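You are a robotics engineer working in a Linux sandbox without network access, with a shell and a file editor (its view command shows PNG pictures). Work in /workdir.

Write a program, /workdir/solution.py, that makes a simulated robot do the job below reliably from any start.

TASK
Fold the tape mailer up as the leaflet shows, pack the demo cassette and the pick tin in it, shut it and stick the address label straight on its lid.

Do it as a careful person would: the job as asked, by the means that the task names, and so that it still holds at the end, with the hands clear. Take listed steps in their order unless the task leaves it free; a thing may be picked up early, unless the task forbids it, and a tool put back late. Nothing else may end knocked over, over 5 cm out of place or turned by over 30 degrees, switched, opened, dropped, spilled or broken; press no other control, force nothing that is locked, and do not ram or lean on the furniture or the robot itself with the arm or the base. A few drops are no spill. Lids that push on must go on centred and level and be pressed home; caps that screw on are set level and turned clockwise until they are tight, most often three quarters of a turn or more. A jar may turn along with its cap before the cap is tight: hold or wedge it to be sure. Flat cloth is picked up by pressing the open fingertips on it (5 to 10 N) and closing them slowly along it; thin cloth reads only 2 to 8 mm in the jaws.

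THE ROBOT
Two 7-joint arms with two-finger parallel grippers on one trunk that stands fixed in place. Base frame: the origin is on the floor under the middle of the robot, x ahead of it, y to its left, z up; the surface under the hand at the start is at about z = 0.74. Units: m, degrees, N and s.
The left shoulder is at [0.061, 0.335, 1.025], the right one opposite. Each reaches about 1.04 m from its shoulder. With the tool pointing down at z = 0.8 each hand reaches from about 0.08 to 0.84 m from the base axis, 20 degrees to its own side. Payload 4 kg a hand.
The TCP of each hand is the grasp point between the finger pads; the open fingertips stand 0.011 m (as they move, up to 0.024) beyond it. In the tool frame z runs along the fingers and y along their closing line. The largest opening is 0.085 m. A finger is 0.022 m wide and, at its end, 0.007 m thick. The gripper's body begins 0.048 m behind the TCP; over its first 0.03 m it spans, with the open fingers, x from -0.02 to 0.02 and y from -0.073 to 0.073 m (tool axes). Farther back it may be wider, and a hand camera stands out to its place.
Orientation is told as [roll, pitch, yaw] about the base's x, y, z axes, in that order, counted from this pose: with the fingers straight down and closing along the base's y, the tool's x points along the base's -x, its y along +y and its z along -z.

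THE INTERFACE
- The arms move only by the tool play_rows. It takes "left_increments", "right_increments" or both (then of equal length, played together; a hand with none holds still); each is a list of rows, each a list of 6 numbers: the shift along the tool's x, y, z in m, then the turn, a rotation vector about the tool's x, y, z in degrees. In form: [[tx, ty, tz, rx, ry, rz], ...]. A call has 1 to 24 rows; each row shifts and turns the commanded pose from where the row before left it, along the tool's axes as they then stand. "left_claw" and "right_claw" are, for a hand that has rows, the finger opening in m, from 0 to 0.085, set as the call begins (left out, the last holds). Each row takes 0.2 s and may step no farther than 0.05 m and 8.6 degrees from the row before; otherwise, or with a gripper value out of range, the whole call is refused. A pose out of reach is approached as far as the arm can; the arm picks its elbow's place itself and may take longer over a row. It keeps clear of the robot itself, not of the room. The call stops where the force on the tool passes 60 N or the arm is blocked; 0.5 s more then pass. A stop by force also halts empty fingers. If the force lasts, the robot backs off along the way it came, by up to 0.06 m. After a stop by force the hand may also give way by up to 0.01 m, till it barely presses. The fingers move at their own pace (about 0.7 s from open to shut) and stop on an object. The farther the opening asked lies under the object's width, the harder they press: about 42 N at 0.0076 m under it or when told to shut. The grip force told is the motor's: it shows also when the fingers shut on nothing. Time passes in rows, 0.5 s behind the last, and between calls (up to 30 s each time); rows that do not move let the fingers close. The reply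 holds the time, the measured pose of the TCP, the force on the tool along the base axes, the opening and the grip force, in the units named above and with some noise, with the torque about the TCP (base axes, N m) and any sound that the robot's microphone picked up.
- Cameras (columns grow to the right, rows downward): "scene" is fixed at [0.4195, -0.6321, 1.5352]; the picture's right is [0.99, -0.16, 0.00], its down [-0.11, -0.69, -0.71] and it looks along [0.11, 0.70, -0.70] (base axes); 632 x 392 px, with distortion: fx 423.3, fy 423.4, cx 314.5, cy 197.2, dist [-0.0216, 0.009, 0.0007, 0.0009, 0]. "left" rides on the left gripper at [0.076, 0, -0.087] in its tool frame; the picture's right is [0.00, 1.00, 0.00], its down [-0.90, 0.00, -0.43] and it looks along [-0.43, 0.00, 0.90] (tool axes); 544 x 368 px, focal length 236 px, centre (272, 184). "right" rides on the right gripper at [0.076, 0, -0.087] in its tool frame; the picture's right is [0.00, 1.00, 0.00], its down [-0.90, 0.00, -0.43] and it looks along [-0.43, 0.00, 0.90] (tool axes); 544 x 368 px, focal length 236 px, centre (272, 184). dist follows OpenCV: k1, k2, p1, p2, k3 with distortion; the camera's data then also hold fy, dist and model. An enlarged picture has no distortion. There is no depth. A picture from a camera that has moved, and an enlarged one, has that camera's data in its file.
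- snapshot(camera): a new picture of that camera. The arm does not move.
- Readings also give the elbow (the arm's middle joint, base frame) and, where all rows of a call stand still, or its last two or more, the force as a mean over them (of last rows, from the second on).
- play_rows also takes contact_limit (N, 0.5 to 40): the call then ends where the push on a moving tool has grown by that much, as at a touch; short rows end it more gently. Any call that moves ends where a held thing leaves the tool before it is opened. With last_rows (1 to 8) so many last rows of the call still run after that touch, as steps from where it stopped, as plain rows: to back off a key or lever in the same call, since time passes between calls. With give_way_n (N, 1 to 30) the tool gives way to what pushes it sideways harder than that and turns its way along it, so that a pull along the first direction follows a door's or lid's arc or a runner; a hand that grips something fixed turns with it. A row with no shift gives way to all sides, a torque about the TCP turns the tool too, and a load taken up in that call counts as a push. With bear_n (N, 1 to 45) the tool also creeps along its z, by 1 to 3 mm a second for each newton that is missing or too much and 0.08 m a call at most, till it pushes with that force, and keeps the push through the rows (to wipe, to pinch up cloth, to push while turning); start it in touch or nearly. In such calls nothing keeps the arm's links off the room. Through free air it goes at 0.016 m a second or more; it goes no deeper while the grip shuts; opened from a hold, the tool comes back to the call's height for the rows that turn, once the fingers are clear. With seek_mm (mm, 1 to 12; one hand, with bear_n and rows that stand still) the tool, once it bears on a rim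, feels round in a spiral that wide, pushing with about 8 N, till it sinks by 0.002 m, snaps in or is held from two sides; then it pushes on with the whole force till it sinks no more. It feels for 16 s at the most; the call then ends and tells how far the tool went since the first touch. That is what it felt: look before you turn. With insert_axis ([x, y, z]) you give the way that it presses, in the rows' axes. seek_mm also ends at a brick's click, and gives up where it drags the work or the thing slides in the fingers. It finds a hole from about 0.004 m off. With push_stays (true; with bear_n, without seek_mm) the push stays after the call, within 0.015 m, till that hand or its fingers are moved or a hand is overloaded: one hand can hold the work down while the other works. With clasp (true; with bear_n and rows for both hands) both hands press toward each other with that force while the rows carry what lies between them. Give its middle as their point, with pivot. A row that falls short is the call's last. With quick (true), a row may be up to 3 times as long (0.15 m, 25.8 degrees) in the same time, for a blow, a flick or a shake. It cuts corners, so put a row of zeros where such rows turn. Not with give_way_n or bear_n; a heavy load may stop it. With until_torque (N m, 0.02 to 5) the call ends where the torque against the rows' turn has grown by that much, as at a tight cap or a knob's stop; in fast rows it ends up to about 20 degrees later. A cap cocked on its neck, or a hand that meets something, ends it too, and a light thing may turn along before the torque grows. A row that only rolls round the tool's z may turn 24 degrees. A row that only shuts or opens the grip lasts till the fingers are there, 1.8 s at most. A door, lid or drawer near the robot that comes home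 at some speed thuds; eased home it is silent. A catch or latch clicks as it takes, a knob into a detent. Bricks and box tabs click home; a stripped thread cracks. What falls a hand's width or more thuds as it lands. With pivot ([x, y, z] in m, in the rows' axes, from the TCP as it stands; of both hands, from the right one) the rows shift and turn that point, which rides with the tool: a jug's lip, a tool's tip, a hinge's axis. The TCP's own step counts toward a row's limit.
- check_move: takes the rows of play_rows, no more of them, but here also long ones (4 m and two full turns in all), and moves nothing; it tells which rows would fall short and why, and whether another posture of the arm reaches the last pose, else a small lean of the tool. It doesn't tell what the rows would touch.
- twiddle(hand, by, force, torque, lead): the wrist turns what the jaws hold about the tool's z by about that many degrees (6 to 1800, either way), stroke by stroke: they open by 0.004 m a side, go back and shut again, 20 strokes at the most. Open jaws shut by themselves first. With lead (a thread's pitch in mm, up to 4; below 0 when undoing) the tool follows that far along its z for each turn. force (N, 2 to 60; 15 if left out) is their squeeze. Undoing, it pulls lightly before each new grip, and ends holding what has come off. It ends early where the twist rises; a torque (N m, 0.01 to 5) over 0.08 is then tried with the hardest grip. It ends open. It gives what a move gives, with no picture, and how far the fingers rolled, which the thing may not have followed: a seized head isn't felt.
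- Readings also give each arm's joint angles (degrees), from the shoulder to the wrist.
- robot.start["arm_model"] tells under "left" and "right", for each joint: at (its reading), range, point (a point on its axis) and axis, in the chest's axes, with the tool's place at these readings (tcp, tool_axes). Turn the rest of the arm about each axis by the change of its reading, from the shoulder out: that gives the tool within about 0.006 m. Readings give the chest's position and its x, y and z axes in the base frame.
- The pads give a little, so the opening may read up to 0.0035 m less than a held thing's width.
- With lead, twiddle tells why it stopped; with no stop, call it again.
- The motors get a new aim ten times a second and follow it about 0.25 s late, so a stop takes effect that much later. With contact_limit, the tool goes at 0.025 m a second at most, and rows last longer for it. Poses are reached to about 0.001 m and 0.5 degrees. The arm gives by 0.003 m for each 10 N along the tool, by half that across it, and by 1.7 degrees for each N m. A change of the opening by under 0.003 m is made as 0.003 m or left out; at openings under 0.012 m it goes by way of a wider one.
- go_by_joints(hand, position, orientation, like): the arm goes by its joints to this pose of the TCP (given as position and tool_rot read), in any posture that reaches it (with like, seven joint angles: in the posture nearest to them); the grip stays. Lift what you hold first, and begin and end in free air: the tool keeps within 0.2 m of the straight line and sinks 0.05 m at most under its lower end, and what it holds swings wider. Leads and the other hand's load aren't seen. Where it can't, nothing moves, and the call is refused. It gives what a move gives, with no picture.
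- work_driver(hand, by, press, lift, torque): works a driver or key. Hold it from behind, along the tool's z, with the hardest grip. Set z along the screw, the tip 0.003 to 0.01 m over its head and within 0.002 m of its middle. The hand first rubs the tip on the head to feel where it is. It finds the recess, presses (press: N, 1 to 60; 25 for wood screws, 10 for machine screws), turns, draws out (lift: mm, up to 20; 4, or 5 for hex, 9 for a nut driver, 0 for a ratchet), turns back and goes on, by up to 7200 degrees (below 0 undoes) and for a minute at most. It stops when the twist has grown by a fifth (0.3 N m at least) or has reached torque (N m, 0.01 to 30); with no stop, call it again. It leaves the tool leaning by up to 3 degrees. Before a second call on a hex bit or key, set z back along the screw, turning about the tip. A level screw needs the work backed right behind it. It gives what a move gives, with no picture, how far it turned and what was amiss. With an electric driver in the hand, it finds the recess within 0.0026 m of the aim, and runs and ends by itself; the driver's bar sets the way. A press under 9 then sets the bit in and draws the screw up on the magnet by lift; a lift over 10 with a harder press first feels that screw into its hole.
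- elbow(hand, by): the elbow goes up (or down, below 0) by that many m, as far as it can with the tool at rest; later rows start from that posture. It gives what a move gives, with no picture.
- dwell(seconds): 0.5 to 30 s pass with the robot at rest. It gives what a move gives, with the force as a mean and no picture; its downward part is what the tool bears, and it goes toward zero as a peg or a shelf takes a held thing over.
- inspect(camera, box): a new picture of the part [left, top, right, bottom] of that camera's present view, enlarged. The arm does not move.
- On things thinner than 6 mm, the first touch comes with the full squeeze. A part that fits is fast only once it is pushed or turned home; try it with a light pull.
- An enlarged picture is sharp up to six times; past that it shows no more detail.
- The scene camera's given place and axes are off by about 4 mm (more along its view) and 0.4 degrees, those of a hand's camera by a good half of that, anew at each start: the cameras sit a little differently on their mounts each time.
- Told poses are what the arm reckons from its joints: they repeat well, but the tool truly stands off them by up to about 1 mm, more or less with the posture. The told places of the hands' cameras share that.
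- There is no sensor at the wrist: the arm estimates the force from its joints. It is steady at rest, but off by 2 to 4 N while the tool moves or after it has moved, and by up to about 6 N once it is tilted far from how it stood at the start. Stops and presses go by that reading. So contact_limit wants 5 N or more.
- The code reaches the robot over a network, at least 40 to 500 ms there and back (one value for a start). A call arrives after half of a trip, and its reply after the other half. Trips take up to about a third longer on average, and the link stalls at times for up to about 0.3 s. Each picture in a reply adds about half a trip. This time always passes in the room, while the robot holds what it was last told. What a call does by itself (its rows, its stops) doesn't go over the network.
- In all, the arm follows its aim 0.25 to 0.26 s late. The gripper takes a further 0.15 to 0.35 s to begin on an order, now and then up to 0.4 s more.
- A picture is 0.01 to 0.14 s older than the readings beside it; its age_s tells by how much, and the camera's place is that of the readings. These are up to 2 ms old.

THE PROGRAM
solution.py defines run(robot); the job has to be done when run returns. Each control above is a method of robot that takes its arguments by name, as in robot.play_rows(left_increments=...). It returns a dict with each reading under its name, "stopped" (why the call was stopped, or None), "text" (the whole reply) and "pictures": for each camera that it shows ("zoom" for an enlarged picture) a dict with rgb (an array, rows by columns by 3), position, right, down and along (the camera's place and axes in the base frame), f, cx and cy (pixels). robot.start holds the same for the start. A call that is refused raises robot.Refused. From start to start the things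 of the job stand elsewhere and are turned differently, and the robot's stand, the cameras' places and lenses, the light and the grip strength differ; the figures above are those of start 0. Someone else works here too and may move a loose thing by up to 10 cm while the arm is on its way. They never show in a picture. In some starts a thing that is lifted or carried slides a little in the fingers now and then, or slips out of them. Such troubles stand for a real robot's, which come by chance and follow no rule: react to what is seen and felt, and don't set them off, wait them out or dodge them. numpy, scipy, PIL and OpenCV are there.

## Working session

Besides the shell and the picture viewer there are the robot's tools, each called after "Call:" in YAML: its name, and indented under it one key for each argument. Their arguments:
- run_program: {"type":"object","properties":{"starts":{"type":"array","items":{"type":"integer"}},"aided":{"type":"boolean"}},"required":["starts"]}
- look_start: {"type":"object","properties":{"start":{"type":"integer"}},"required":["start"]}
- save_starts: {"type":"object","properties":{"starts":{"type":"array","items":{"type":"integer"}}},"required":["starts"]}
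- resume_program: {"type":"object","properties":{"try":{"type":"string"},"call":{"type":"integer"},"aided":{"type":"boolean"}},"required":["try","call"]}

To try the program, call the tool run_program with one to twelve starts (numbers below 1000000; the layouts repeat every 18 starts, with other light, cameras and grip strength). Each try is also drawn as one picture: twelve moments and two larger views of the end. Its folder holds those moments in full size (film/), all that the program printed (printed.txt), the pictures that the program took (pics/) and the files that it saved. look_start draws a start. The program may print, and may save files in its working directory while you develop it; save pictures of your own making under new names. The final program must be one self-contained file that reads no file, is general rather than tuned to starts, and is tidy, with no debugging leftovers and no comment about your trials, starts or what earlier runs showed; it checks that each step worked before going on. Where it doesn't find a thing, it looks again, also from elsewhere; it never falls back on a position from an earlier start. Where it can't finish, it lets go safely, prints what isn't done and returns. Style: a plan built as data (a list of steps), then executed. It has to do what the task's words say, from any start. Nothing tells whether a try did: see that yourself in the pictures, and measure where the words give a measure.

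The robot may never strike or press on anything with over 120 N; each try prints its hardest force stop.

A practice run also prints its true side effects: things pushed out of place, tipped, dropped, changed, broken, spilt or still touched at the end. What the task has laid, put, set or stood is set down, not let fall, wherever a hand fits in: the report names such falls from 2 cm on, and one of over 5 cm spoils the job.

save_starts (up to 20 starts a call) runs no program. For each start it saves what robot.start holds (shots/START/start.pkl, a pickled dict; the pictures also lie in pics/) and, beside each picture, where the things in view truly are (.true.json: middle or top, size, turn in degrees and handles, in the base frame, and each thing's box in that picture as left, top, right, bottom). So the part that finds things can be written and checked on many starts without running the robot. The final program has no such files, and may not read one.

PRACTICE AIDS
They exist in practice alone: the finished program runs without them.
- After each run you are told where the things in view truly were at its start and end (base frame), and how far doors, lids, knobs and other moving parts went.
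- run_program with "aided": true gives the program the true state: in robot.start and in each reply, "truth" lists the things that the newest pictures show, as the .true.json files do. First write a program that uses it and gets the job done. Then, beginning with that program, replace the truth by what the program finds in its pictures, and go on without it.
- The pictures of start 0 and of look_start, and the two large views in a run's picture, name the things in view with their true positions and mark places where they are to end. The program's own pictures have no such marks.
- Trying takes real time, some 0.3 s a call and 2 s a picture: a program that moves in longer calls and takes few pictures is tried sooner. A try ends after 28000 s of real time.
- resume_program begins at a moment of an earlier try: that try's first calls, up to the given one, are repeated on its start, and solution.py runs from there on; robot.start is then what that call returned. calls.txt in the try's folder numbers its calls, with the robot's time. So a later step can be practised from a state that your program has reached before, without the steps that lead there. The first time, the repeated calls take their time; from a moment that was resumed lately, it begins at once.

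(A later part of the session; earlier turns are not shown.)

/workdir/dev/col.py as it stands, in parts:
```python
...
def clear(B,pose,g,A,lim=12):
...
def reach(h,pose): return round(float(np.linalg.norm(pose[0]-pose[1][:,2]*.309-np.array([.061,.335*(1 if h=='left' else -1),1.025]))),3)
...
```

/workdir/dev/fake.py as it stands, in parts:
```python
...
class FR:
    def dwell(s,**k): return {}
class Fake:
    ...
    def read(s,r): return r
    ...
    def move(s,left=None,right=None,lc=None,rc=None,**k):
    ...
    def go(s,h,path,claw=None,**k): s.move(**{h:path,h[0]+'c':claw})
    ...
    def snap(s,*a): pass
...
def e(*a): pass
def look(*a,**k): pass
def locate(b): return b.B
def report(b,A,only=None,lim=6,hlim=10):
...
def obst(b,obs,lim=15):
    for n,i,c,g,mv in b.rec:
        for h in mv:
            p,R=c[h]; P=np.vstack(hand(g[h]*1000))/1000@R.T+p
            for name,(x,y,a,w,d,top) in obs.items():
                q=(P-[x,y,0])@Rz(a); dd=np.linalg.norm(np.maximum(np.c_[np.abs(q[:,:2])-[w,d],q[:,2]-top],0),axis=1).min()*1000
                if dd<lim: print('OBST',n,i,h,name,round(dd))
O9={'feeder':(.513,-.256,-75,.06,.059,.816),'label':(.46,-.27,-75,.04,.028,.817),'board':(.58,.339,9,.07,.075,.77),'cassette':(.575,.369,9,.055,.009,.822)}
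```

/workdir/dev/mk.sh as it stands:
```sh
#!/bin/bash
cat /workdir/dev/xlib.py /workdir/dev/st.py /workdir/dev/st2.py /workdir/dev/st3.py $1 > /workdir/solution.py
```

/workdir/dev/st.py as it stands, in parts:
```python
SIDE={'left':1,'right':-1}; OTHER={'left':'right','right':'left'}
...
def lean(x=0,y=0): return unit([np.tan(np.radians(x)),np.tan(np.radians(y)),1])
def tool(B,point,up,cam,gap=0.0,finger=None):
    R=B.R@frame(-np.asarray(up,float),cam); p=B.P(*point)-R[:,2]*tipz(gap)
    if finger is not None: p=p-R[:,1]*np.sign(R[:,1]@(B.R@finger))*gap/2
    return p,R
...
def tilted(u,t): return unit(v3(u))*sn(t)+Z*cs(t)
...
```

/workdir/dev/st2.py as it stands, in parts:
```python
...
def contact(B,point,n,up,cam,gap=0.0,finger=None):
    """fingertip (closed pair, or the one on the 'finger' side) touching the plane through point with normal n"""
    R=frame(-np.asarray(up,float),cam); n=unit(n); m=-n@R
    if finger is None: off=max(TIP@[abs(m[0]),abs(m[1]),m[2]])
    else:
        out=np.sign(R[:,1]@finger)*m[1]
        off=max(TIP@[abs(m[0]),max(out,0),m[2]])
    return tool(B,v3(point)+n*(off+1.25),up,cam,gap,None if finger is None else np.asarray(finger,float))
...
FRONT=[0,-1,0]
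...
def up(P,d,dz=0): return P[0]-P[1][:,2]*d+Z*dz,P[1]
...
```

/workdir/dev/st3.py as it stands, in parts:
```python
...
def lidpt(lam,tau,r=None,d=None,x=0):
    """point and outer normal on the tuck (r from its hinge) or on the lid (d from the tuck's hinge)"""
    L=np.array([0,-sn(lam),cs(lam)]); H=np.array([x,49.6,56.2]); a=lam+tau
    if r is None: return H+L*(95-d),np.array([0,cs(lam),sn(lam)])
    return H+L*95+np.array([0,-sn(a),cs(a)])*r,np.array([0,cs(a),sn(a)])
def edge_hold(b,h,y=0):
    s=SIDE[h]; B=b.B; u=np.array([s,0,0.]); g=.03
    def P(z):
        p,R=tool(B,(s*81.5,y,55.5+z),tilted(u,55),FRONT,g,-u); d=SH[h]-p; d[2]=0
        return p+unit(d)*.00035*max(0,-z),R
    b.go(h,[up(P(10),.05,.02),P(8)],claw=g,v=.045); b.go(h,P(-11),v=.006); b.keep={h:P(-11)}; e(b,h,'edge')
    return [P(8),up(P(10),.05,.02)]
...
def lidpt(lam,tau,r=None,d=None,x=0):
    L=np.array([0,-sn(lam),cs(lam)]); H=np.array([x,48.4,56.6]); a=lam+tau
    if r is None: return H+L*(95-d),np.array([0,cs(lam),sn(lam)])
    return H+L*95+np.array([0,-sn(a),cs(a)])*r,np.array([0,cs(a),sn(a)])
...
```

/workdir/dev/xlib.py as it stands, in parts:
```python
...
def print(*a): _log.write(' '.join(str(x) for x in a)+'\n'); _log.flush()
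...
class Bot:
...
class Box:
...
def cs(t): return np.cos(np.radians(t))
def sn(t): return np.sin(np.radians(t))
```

View /tmp/a.png

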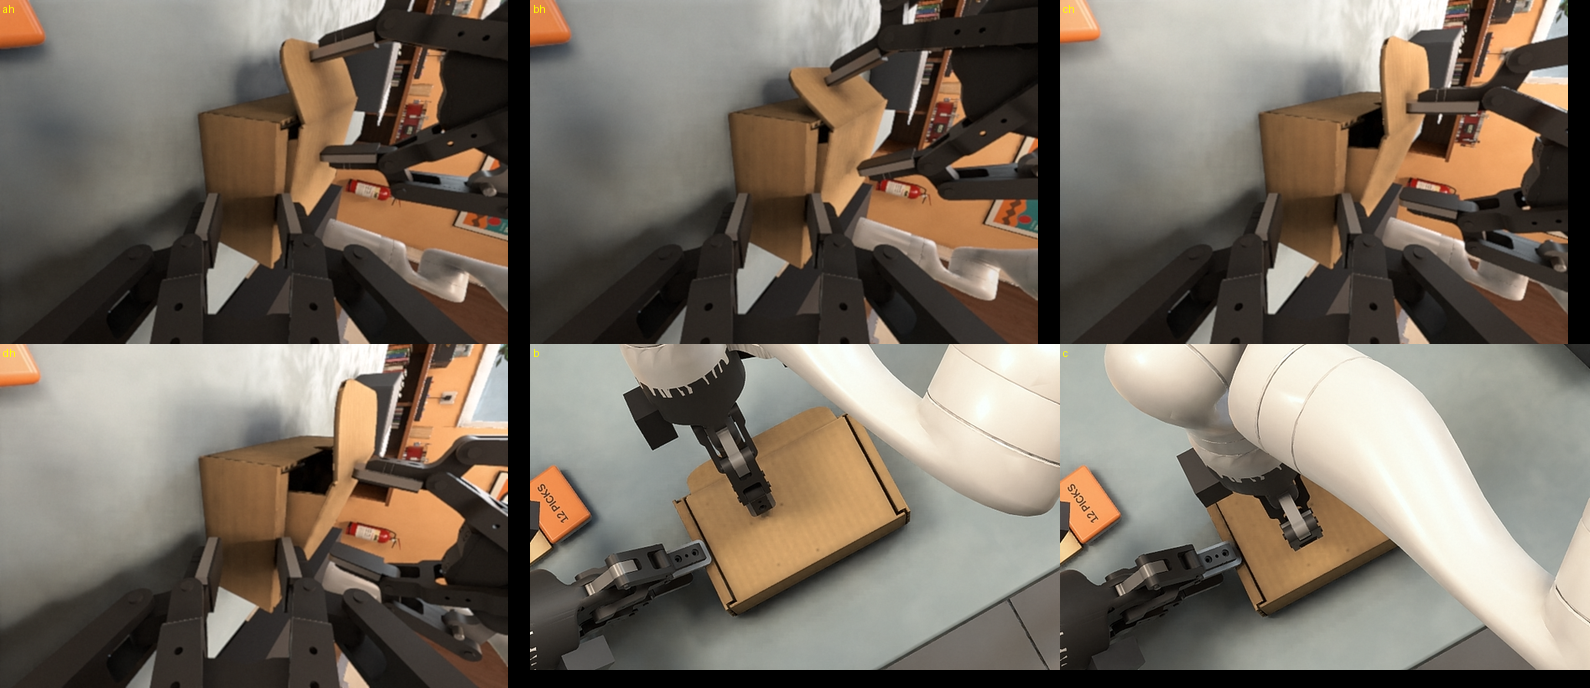

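```bash
cd /workdir/dev
cat >> st3.py <<'EOF'
def tuck_down(b,h,edge=36.5,top=118):
    s=SIDE[h]; B=b.B; x=s*10; LK=lambda n:(b.snap(OTHER[h],n+'h'),look(b,n,(0,10,90),.13))
    P=lambda y,z:tool(B,(x,y,z),Z,FRONT)
    E=lambda a,dy=0:P(49.6-48.6*sn(a)+dy,151.6+48.6*cs(a)-1)
    d=edge-(49.6-48.6*sn(18))
    b.go(h,[P(edge,240),P(edge,206)],claw=0,v=.04); b.snap(h,'tip')
    b.go(h,[P(edge,196),P(edge-2,193)]+[E(a,d*(90-a)/70) for a in(38,50,62,76,90)],v=.008); e(b,h,'90'); LK('t0')
    b.go(h,[contact(B,*lidpt(-1,a,40,x=x),Z,FRONT) for a in(103,top)],v=.008); b.read(b.r.dwell(seconds=2)); LK('t1')
    b.go(h,[E(90),E(60),P(10,215)],v=.02); LK('t2')
def shut(b,h):
    s=SIDE[h]; B=b.B; cam=[s,0,0]; x=-s*15; f=np.array([0,-1.,0]); LK=lambda n:(b.snap(OTHER[h],n+'h'),look(b,n,(0,10,90),.13))
    D=lambda lam,d,t,g=.058:contact(B,*lidpt(lam,0,d=d,x=x),tilted(f,t),cam,g,-f)
    T=lambda lam,tau,t,r,g=.04:contact(B,*lidpt(lam,tau,r,x=x),tilted(f,t),cam,g,f)
    def cage(lam,tau,g,r=35):
        E,m=lidpt(lam,tau,r,x=x); H,n=lidpt(lam,0,d=95); F=E+m*1.25
        for t in np.arange(-45,50,.5):
            c=np.array([0,cs(t),sn(t)]); G=F+c*g*1000
            if min((G-H)@n,(G+c*6.5-H)@n)-1.25>0: break
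        print('cage',lam,tau,t,np.round(F))
        return T(lam,tau,t,r,g)
    a0=T(0,52,-22,39)
    b.go(h,[up(a0,0,.04),a0],claw=.04,v=.04)
    b.go(h,[T(l,a,t,r) for l,a,t,r in((1,70,-26,39),(2,86,-30,38),(2,100,-33,37))]+[cage(2,116,.04)],v=.015); LK('a')
    b.go(h,[cage(l,116,.04) for l in(10,19,28)],v=.015); LK('b')
    b.go(h,[cage(l,116,.049) for l in(31,38,45)],v=.015,claw=.049); LK('c')
    b.go(h,[cage(l,a,.058,r) for l,a,r in((48,116,35),(55,116,34),(62,114,33),(68,111,31))],v=.012,claw=.058); e(b,h,'67'); LK('e')
    b.go(h,[D(70,46,0),D(74,36,-10),D(81,28,-14),D(93,24,-14)],v=.015); e(b,h,'92'); LK('f')
    b.go(h,up(D(92,24,-14),.0,.06),v=.015); LK('g')
EOF
cat > e45.py <<'EOF'
def run(robot):
    b=Bot(robot); B=locate(b)
    b.move(left=[tool(B,(170,-20,150),lean(40,-10),FRONT)],right=[tool(B,(-110,0,230),lean(-10,0),FRONT)],v=.045)
    L=edge_hold(b,'left'); B=locate(b); tuck_down(b,'right'); shut(b,'right'); b.go('left',L); b.read(b.r.dwell(seconds=10)); look(b,'z',(0,0,50),.13)
EOF
cat > c4.py <<'EOF'
exec(open('/workdir/dev/fake.py').read())
B=Box((.45,.06),90); s=1
A={'front':89,'back':91,'lid':0,'tuck':18,'fear+':90,'bear+':90,'out+':90,'top+':80,'in+':100,'fear-':90,'bear-':90,'out-':90,'top-':80,'in-':100,'wing+':86,'wing-':86}
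b=Fake(B,{'left':tool(B,(170,-20,150),lean(40,-10),FRONT),'right':tool(B,(-110,0,230),lean(-10,0),FRONT)})
L=edge_hold(b,'left'); tuck_down(b,'right'); shut(b,'right')
report(b,A,only=['front','back','top+','top-'],lim=8); obst(b,O9); print([reach('right',r[2]['right']) for r in b.rec][::3])
for n,i,c,g,mv in b.rec:
    if n==3: print(clear(B,c['right'],g['right'],A,12),end='')
    if n==7: print(clear(B,c['right'],g['right'],{**A,'tuck':68},12),end='')
EOF
python3 c4.py; ./mk.sh e45.py
```

```text
cage 2 116 -31.5 [ 15.  14. 136.]
cage 10 116 -23.5 [ 15.   3. 131.]
cage 19 116 -14.5 [ 15.  -8. 123.]
cage 28 116 -5.5 [ 15. -18. 113.]
cage 31 116 -16.0 [ 15. -21. 109.]
cage 38 116 -9.0 [ 15. -27. 101.]
cage 45 116 -2.0 [ 15. -31.  91.]
cage 48 116 -7.0 [ 15. -33.  87.]
cage 55 116 -1.0 [ 15. -36.  78.]
cage 62 114 5.5 [ 15. -39.  68.]
cage 68 111 10.0 [ 15. -41.  61.]
1 1 {'l': {'f:top+': 5}}
2 0 {'l': {'f:top+': 0}}
11 3 {'r': {'f:front': 3}}
[0.527, 0.527, 0.557, 0.581, 0.583, 0.584, 0.57, 0.601, 0.493, 0.466, 0.564, 0.578, 0.605, 0.564, 0.56]
{}{}{}{}{'f:tuck': 8}{}{}
```

```bash
cd /workdir/dev; ls; wc -l xlib.py st.py st2.py st3.py e45.py; cat st3.py; cat e45.py
```

```text
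blank_ortho.npy
c1.py
c2.py
c3.py
c4.py
col.py
e1.py
e10.py
e11.py
e12.py
e13.py
e14.py
e15.py
e16.py
e17.py
e18.py
e19.py
e2.py
e20.py
e21.py
e22.py
e23.py
e24.py
e25.py
e26.py
e27.py
e28.py
e29.py
e3.py
e30.py
e31.py
e32.py
e33.py
e34.py
e35.py
e36.py
e37.py
e38.py
e39.py
e4.py
e40.py
e41.py
e42.py
e43.py
e44.py
e45.py
e5.py
e6.py
e7.py
e8.py
e9.py
fake.py
feas.py
hd.py
last.sh
last2.sh
mk.sh
mont.py
ortho.py
st.py
st2.py
st3.py
xlib.py
  138 xlib.py
   66 st.py
  283 st2.py
  141 st3.py
    4 e45.py
  632 total
def wrap(a): return (a+180)%360-180
def pack_cassette(b,h,c,yaw,B):
    """c: centre of the standing cassette"""
    az=min((yaw,yaw+180,yaw-180),key=lambda a:abs(a-SIDE[h]*0)); C=Box(c,az,c[2]+.035); D=13
    G=lambda z,g=.017:tool(C,(0,0,z),Z,[1,0,0],g)
    b.go(h,[G(70),G(25)],claw=.05,v=.045); b.go(h,G(-D),v=.02); b.go(h,[G(-D)]*3,claw=0); e(b,h,'cassette')
    b.go(h,[G(-D+20),G(100)],v=.03)
    cam=[1 if az>0 else -1,0,0]
    def held(lean_,dy=0,dz=0):
        y=46-8.5*cs(lean_)-(70-D)*sn(lean_)+dy; z=2.5+8.5*sn(lean_)+(70-D)*cs(lean_)+dz
        return tool(B,(0,y,z),tilted((0,-1),lean_),cam,.017)
    def prop(th,d,t=20,g=.04):
        y=47-17*sn(th)-70*cs(th)+d*sn(t); z=2.5+70*sn(th)-d*cs(t)
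        return tool(B,(0,y,z),tilted((0,-1),t),cam,g,np.array([0,-1.,0]))
    b.go(h,[held(10,-70,120),held(26,-25,75),held(26,-14,35),held(26,-3,10)],v=.04); b.go(h,held(26,0,0),v=.008); e(b,h,'stood'); look(b,'a',r=.12)
    b.go(h,[prop(64,D,26,.017)]*3,claw=.04); look(b,'b',r=.12)
    b.go(h,[prop(th,d,t) for th,d,t in((52,12,24),(42,11,21),(34,10,18),(27,9,16))],v=.008); e(b,h,'low'); look(b,'c',r=.12)
    b.go(h,prop(27,-12,16),v=.008); look(b,'d',r=.12); b.go(h,prop(27,-80,16),v=.04)
def pack_tin(b,h,c,yaw,B):
    az=min((yaw+90*k for k in range(-3,4)),key=abs); w=.04 if round((az-yaw)/90)%2==0 else .058; C=Box(c,az,c[2]-.009)
    G=lambda C,p:tool(C,p,lean(12,0),[1,0,0],w)
    b.go(h,[G(C,(0,0,130)),G(C,(0,0,40))],claw=w+.025,v=.045); b.go(h,G(C,(0,0,6)),v=.02); b.go(h,[G(C,(0,0,6))]*3,claw=0); e(b,h,'tin')
    P=lambda y,z:tool(B,(0,y,z),lean(0,-12),FRONT,w)
    b.go(h,[G(C,(0,0,30)),G(C,(0,0,110)),P(-40,110),P(-10,70),P(2,34)],v=.04); b.go(h,P(2,25.5),v=.006); e(b,h,'set')
    b.go(h,[P(2,25.5)]*2,claw=w+.012); b.go(h,[P(-8,70),P(-40,130)],v=.04)
def grab(b,h,to=None,press=6,y=-14):
    s=SIDE[h]; B=b.B
    T=lambda z,B=B:tool(B,(s*80.4,y,z),lean(0,-16),FRONT)
    b.go(h,[up(T(33),.09),up(T(33),.035)],claw=.032,v=.045); b.go(h,T(33)); b.go(h,[T(33)]*3,claw=0); e(b,h,'clamp')
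    if to is not None: B=b.B=Box(to[:2],to[2]); b.go(h,T(33.5,B),v=.02)
    P=T(33-press,B); b.go(h,P,v=.005); b.keep={h:P}; e(b,h,'held')
    return [T(33,B),up(T(33,B),.05),up(T(33,B),.09)]
def ungrab(b,h,leave):
    b.go(h,leave[0]); b.go(h,[leave[0]]*2+leave[1:],claw=.032,v=.04); b.keep={}
def wing(b,h,top=150):
    s=SIDE[h]; B=b.B
    def W(a,r=33,z=93):
        p=np.array([s*(72.5+r*cs(a)),50.3-r*sn(a),z]); n=np.array([s*sn(a),cs(a),0])
        return contact(B,p,n,lean(s*45,-np.interp(a,[60,130],[0,16])),FRONT)
    a0=W(-18)
    b.go(h,[up(a0,.06,.06),up(a0,.05),a0],claw=0,v=.04)
    b.go(h,[W(a) for a in(-5,8,20,35)]); look(b,'w0%d'%s,(s*50,20,90),.12)
    b.go(h,[W(a) for a in(50,70,90,110,130,top)]); b.read(b.r.dwell(seconds=3)); e(b,h,'wing'); look(b,'w1%d'%s,(s*50,20,90),.12)
    b.go(h,[W(a) for a in(125,100,75)]+[up(W(70),.05),up(W(70),.06,.05)]); look(b,'w2%d'%s,(s*50,20,90),.12)
def lidpt(lam,tau,r=None,d=None,x=0):
    """point and outer normal on the tuck (r from its hinge) or on the lid (d from the tuck's hinge)"""
    L=np.array([0,-sn(lam),cs(lam)]); H=np.array([x,49.6,56.2]); a=lam+tau
    if r is None: return H+L*(95-d),np.array([0,cs(lam),sn(lam)])
    return H+L*95+np.array([0,-sn(a),cs(a)])*r,np.array([0,cs(a),sn(a)])
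def edge_hold(b,h,y=0):
    s=SIDE[h]; B=b.B; u=np.array([s,0,0.]); g=.03
    def P(z):
        p,R=tool(B,(s*81.5,y,55.5+z),tilted(u,55),FRONT,g,-u); d=SH[h]-p; d[2]=0
        return p+unit(d)*.00035*max(0,-z),R
    b.go(h,[up(P(10),.05,.02),P(8)],claw=g,v=.045); b.go(h,P(-11),v=.006); b.keep={h:P(-11)}; e(b,h,'edge')
    return [P(8),up(P(10),.05,.02)]
def shut(b,h,tau=112):
    s=SIDE[h]; B=b.B; cam=[s,0,0]; g=.037; f=np.array([0,-1.,0]); LK=lambda n:(look(b,n,(0,10,90),.13),b.snap(OTHER[h],n+'h'),b.angles(n))
    T=lambda lam,tau,r,t:contact(B,*lidpt(lam,tau,r),tilted(f,t),cam,g,f)
    D=lambda lam,d,t:contact(B,*lidpt(lam,0,d=d),tilted(f,t),cam,g,-f)
    a0=T(-3,5,41,-25)
    b.go(h,[up(a0,0,.05),a0],claw=g,v=.04)
    b.go(h,[T(l,a,r,t) for l,a,r,t in((0,20,41,-26),(2,35,39,-28),(3,50,37,-30),(3,65,35,-32))],v=.015); LK('a')
    b.go(h,[T(l,a,r,t) for l,a,r,t in((2,80,33,-33),(1,95,32,-34),(0,tau,31,-34))],v=.015); e(b,h,'tuck'); LK('b')
    b.go(h,[T(l,tau,31,l-34) for l in(8,16,24,32)],v=.015); LK('c')
    b.go(h,[T(l,tau,31,l-34) for l in(40,48,55)],v=.015); e(b,h,'55'); LK('d')
    b.go(h,[T(l,tau,31,l-34) for l in(61,67)],v=.015); e(b,h,'67'); LK('e')
    b.go(h,[D(68,29,15),D(70,27,-5),D(76,24,-18),D(84,21,-20),D(92,20,-20)],v=.015); e(b,h,'92'); LK('f')
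    b.go(h,up(D(92,20,-20),.0,.05),v=.015); LK('g')
def shut(b,h,x=0):
    s=SIDE[h]; B=b.B; cam=[s,0,0]; g=.064; f=np.array([0,-1.,0]); LK=lambda n:(b.snap(OTHER[h],n+'h'),look(b,n,(0,10,90),.13))
    D=lambda lam,d,t:contact(B,*lidpt(lam,0,d=d,x=x),tilted(f,t),cam,g,-f)
    def cage(lam,tau,depth,push=1.2,r=48.6):
        E=lidpt(lam,tau,r,x=x)[0]; H,n=lidpt(lam,0,d=95); best=None
        for t in np.arange(-30,50,.5):
            a=tilted(f,t); c=np.array([0,cs(t),sn(t)]); F=E-a*depth-c*push; G=F+c*g*1000
            d=min((G-H)@n,(G+c*6.5-H)@n)-1.25
            if d>0: break
        print('cage',lam,tau,t,np.round(F))
        return tool(B,F,a,cam,g,f)
    a0=D(-6,16,-28)
    b.go(h,[up(a0,.075),up(a0,.04),a0],claw=g,v=.04)
    b.go(h,[D(l,d,t) for l,d,t in((4,16,-26),(15,15,-23),(28,14,-19),(40,12,-15),(52,11,-8),(63,10,0))],v=.02); LK('a')
    b.go(h,[cage(l,a,d,p) for l,a,d,p in((63,20,12,0),(63,30,12,0),(62,45,12,0))],v=.008); LK('b')
    b.go(h,[cage(l,a,d,p) for l,a,d,p in((60,58,12,0),(57,72,11,.5),(54,85,10,1))],v=.012); LK('c')
    b.go(h,[cage(l,a,d,p) for l,a,d,p in((52,98,8,1.2),(51,114,6,1.2))],v=.012); e(b,h,'in'); LK('d')
    b.go(h,[cage(l,a,0,1.2,r) for l,a,r in((56,113,48),(62,111,39),(69,108,28))],v=.012); e(b,h,'69'); LK('e')
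    b.go(h,[D(70,52,0),D(73,38,-10),D(80,28,-14),D(92,24,-14)],v=.015); e(b,h,'92'); LK('f')
    b.go(h,up(D(92,24,-14),.0,.06),v=.015); LK('g')
def lidpt(lam,tau,r=None,d=None,x=0):
    L=np.array([0,-sn(lam),cs(lam)]); H=np.array([x,48.4,56.6]); a=lam+tau
    if r is None: return H+L*(95-d),np.array([0,cs(lam),sn(lam)])
    return H+L*95+np.array([0,-sn(a),cs(a)])*r,np.array([0,cs(a),sn(a)])
def shut(b,h):
    s=SIDE[h]; B=b.B; cam=[s,0,0]; g=.06; x=-s*22; f=np.array([0,-1.,0]); LK=lambda n:(b.snap(OTHER[h],n+'h'),look(b,n,(0,10,90),.13))
    D=lambda lam,d,t:contact(B,*lidpt(lam,0,d=d,x=x),tilted(f,t),cam,g,-f)
    T=lambda lam,tau,t,r=33:contact(B,*lidpt(lam,tau,r,x=x),tilted(f,t),cam,g,f)
    def cage(lam,tau,room=0,r=33):
        E,m=lidpt(lam,tau,r,x=x); H,n=lidpt(lam,0,d=95); F=E+m*1.25
        for t in np.arange(-30,50,.5):
            c=np.array([0,cs(t),sn(t)]); G=F+c*g*1000
            if min((G-H)@n,(G+c*6.5-H)@n)-1.25>room: break
        print('cage',lam,tau,t,np.round(F))
        return T(lam,tau,t,r)
    a0=T(-3,5,-25)
    b.go(h,[up(a0,0,.05),a0],claw=g,v=.04)
    b.go(h,[T(l,a,t) for l,a,t in((4,26,-25),(15,28,-24),(30,26,-20),(45,25,-14),(60,25,-6),(74,25,3),(87,26,13))],v=.02); LK('a')
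    b.go(h,[cage(l,a,3) for l,a in((87,40),(85,55),(83,68),(80,79))],v=.012); e(b,h,'wrap'); LK('b')
    b.go(h,[cage(l,a,2) for l,a in((74,85),(66,91),(58,97))],v=.012); LK('c')
    b.go(h,[cage(l,a,1) for l,a in((53,104),(52,115))],v=.012); e(b,h,'in'); LK('d')
    b.go(h,[cage(l,a,-1) for l,a in((59,114),(67,111))],v=.012); e(b,h,'67'); LK('e')
    b.go(h,[D(70,48,0),D(74,36,-10),D(81,28,-14),D(92,24,-14)],v=.015); e(b,h,'92'); LK('f')
    b.go(h,up(D(92,24,-14),.0,.06),v=.015); LK('g')
def tuck_down(b,h,edge=36.5,top=118):
    s=SIDE[h]; B=b.B; x=s*10; LK=lambda n:(b.snap(OTHER[h],n+'h'),look(b,n,(0,10,90),.13))
    P=lambda y,z:tool(B,(x,y,z),Z,FRONT)
    E=lambda a,dy=0:P(49.6-48.6*sn(a)+dy,151.6+48.6*cs(a)-1)
    d=edge-(49.6-48.6*sn(18))
    b.go(h,[P(edge,240),P(edge,206)],claw=0,v=.04); b.snap(h,'tip')
    b.go(h,[P(edge,196),P(edge-2,193)]+[E(a,d*(90-a)/70) for a in(38,50,62,76,90)],v=.008); e(b,h,'90'); LK('t0')
    b.go(h,[contact(B,*lidpt(-1,a,40,x=x),Z,FRONT) for a in(103,top)],v=.008); b.read(b.r.dwell(seconds=2)); LK('t1')
    b.go(h,[E(90),E(60),P(10,215)],v=.02); LK('t2')
def shut(b,h):
    s=SIDE[h]; B=b.B; cam=[s,0,0]; x=-s*15; f=np.array([0,-1.,0]); LK=lambda n:(b.snap(OTHER[h],n+'h'),look(b,n,(0,10,90),.13))
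    D=lambda lam,d,t,g=.058:contact(B,*lidpt(lam,0,d=d,x=x),tilted(f,t),cam,g,-f)
    T=lambda lam,tau,t,r,g=.04:contact(B,*lidpt(lam,tau,r,x=x),tilted(f,t),cam,g,f)
    def cage(lam,tau,g,r=35):
        E,m=lidpt(lam,tau,r,x=x); H,n=lidpt(lam,0,d=95); F=E+m*1.25
        for t in np.arange(-45,50,.5):
            c=np.array([0,cs(t),sn(t)]); G=F+c*g*1000
            if min((G-H)@n,(G+c*6.5-H)@n)-1.25>0: break
        print('cage',lam,tau,t,np.round(F))
        return T(lam,tau,t,r,g)
    a0=T(0,52,-22,39)
    b.go(h,[up(a0,0,.04),a0],claw=.04,v=.04)
    b.go(h,[T(l,a,t,r) for l,a,t,r in((1,70,-26,39),(2,86,-30,38),(2,100,-33,37))]+[cage(2,116,.04)],v=.015); LK('a')
    b.go(h,[cage(l,116,.04) for l in(10,19,28)],v=.015); LK('b')
    b.go(h,[cage(l,116,.049) for l in(31,38,45)],v=.015,claw=.049); LK('c')
    b.go(h,[cage(l,a,.058,r) for l,a,r in((48,116,35),(55,116,34),(62,114,33),(68,111,31))],v=.012,claw=.058); e(b,h,'67'); LK('e')
    b.go(h,[D(70,46,0),D(74,36,-10),D(81,28,-14),D(93,24,-14)],v=.015); e(b,h,'92'); LK('f')
    b.go(h,up(D(92,24,-14),.0,.06),v=.015); LK('g')
def run(robot):
    b=Bot(robot); B=locate(b)
    b.move(left=[tool(B,(170,-20,150),lean(40,-10),FRONT)],right=[tool(B,(-110,0,230),lean(-10,0),FRONT)],v=.045)
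    L=edge_hold(b,'left'); B=locate(b); tuck_down(b,'right'); shut(b,'right'); b.go('left',L); b.read(b.r.dwell(seconds=10)); look(b,'z',(0,0,50),.13)
```

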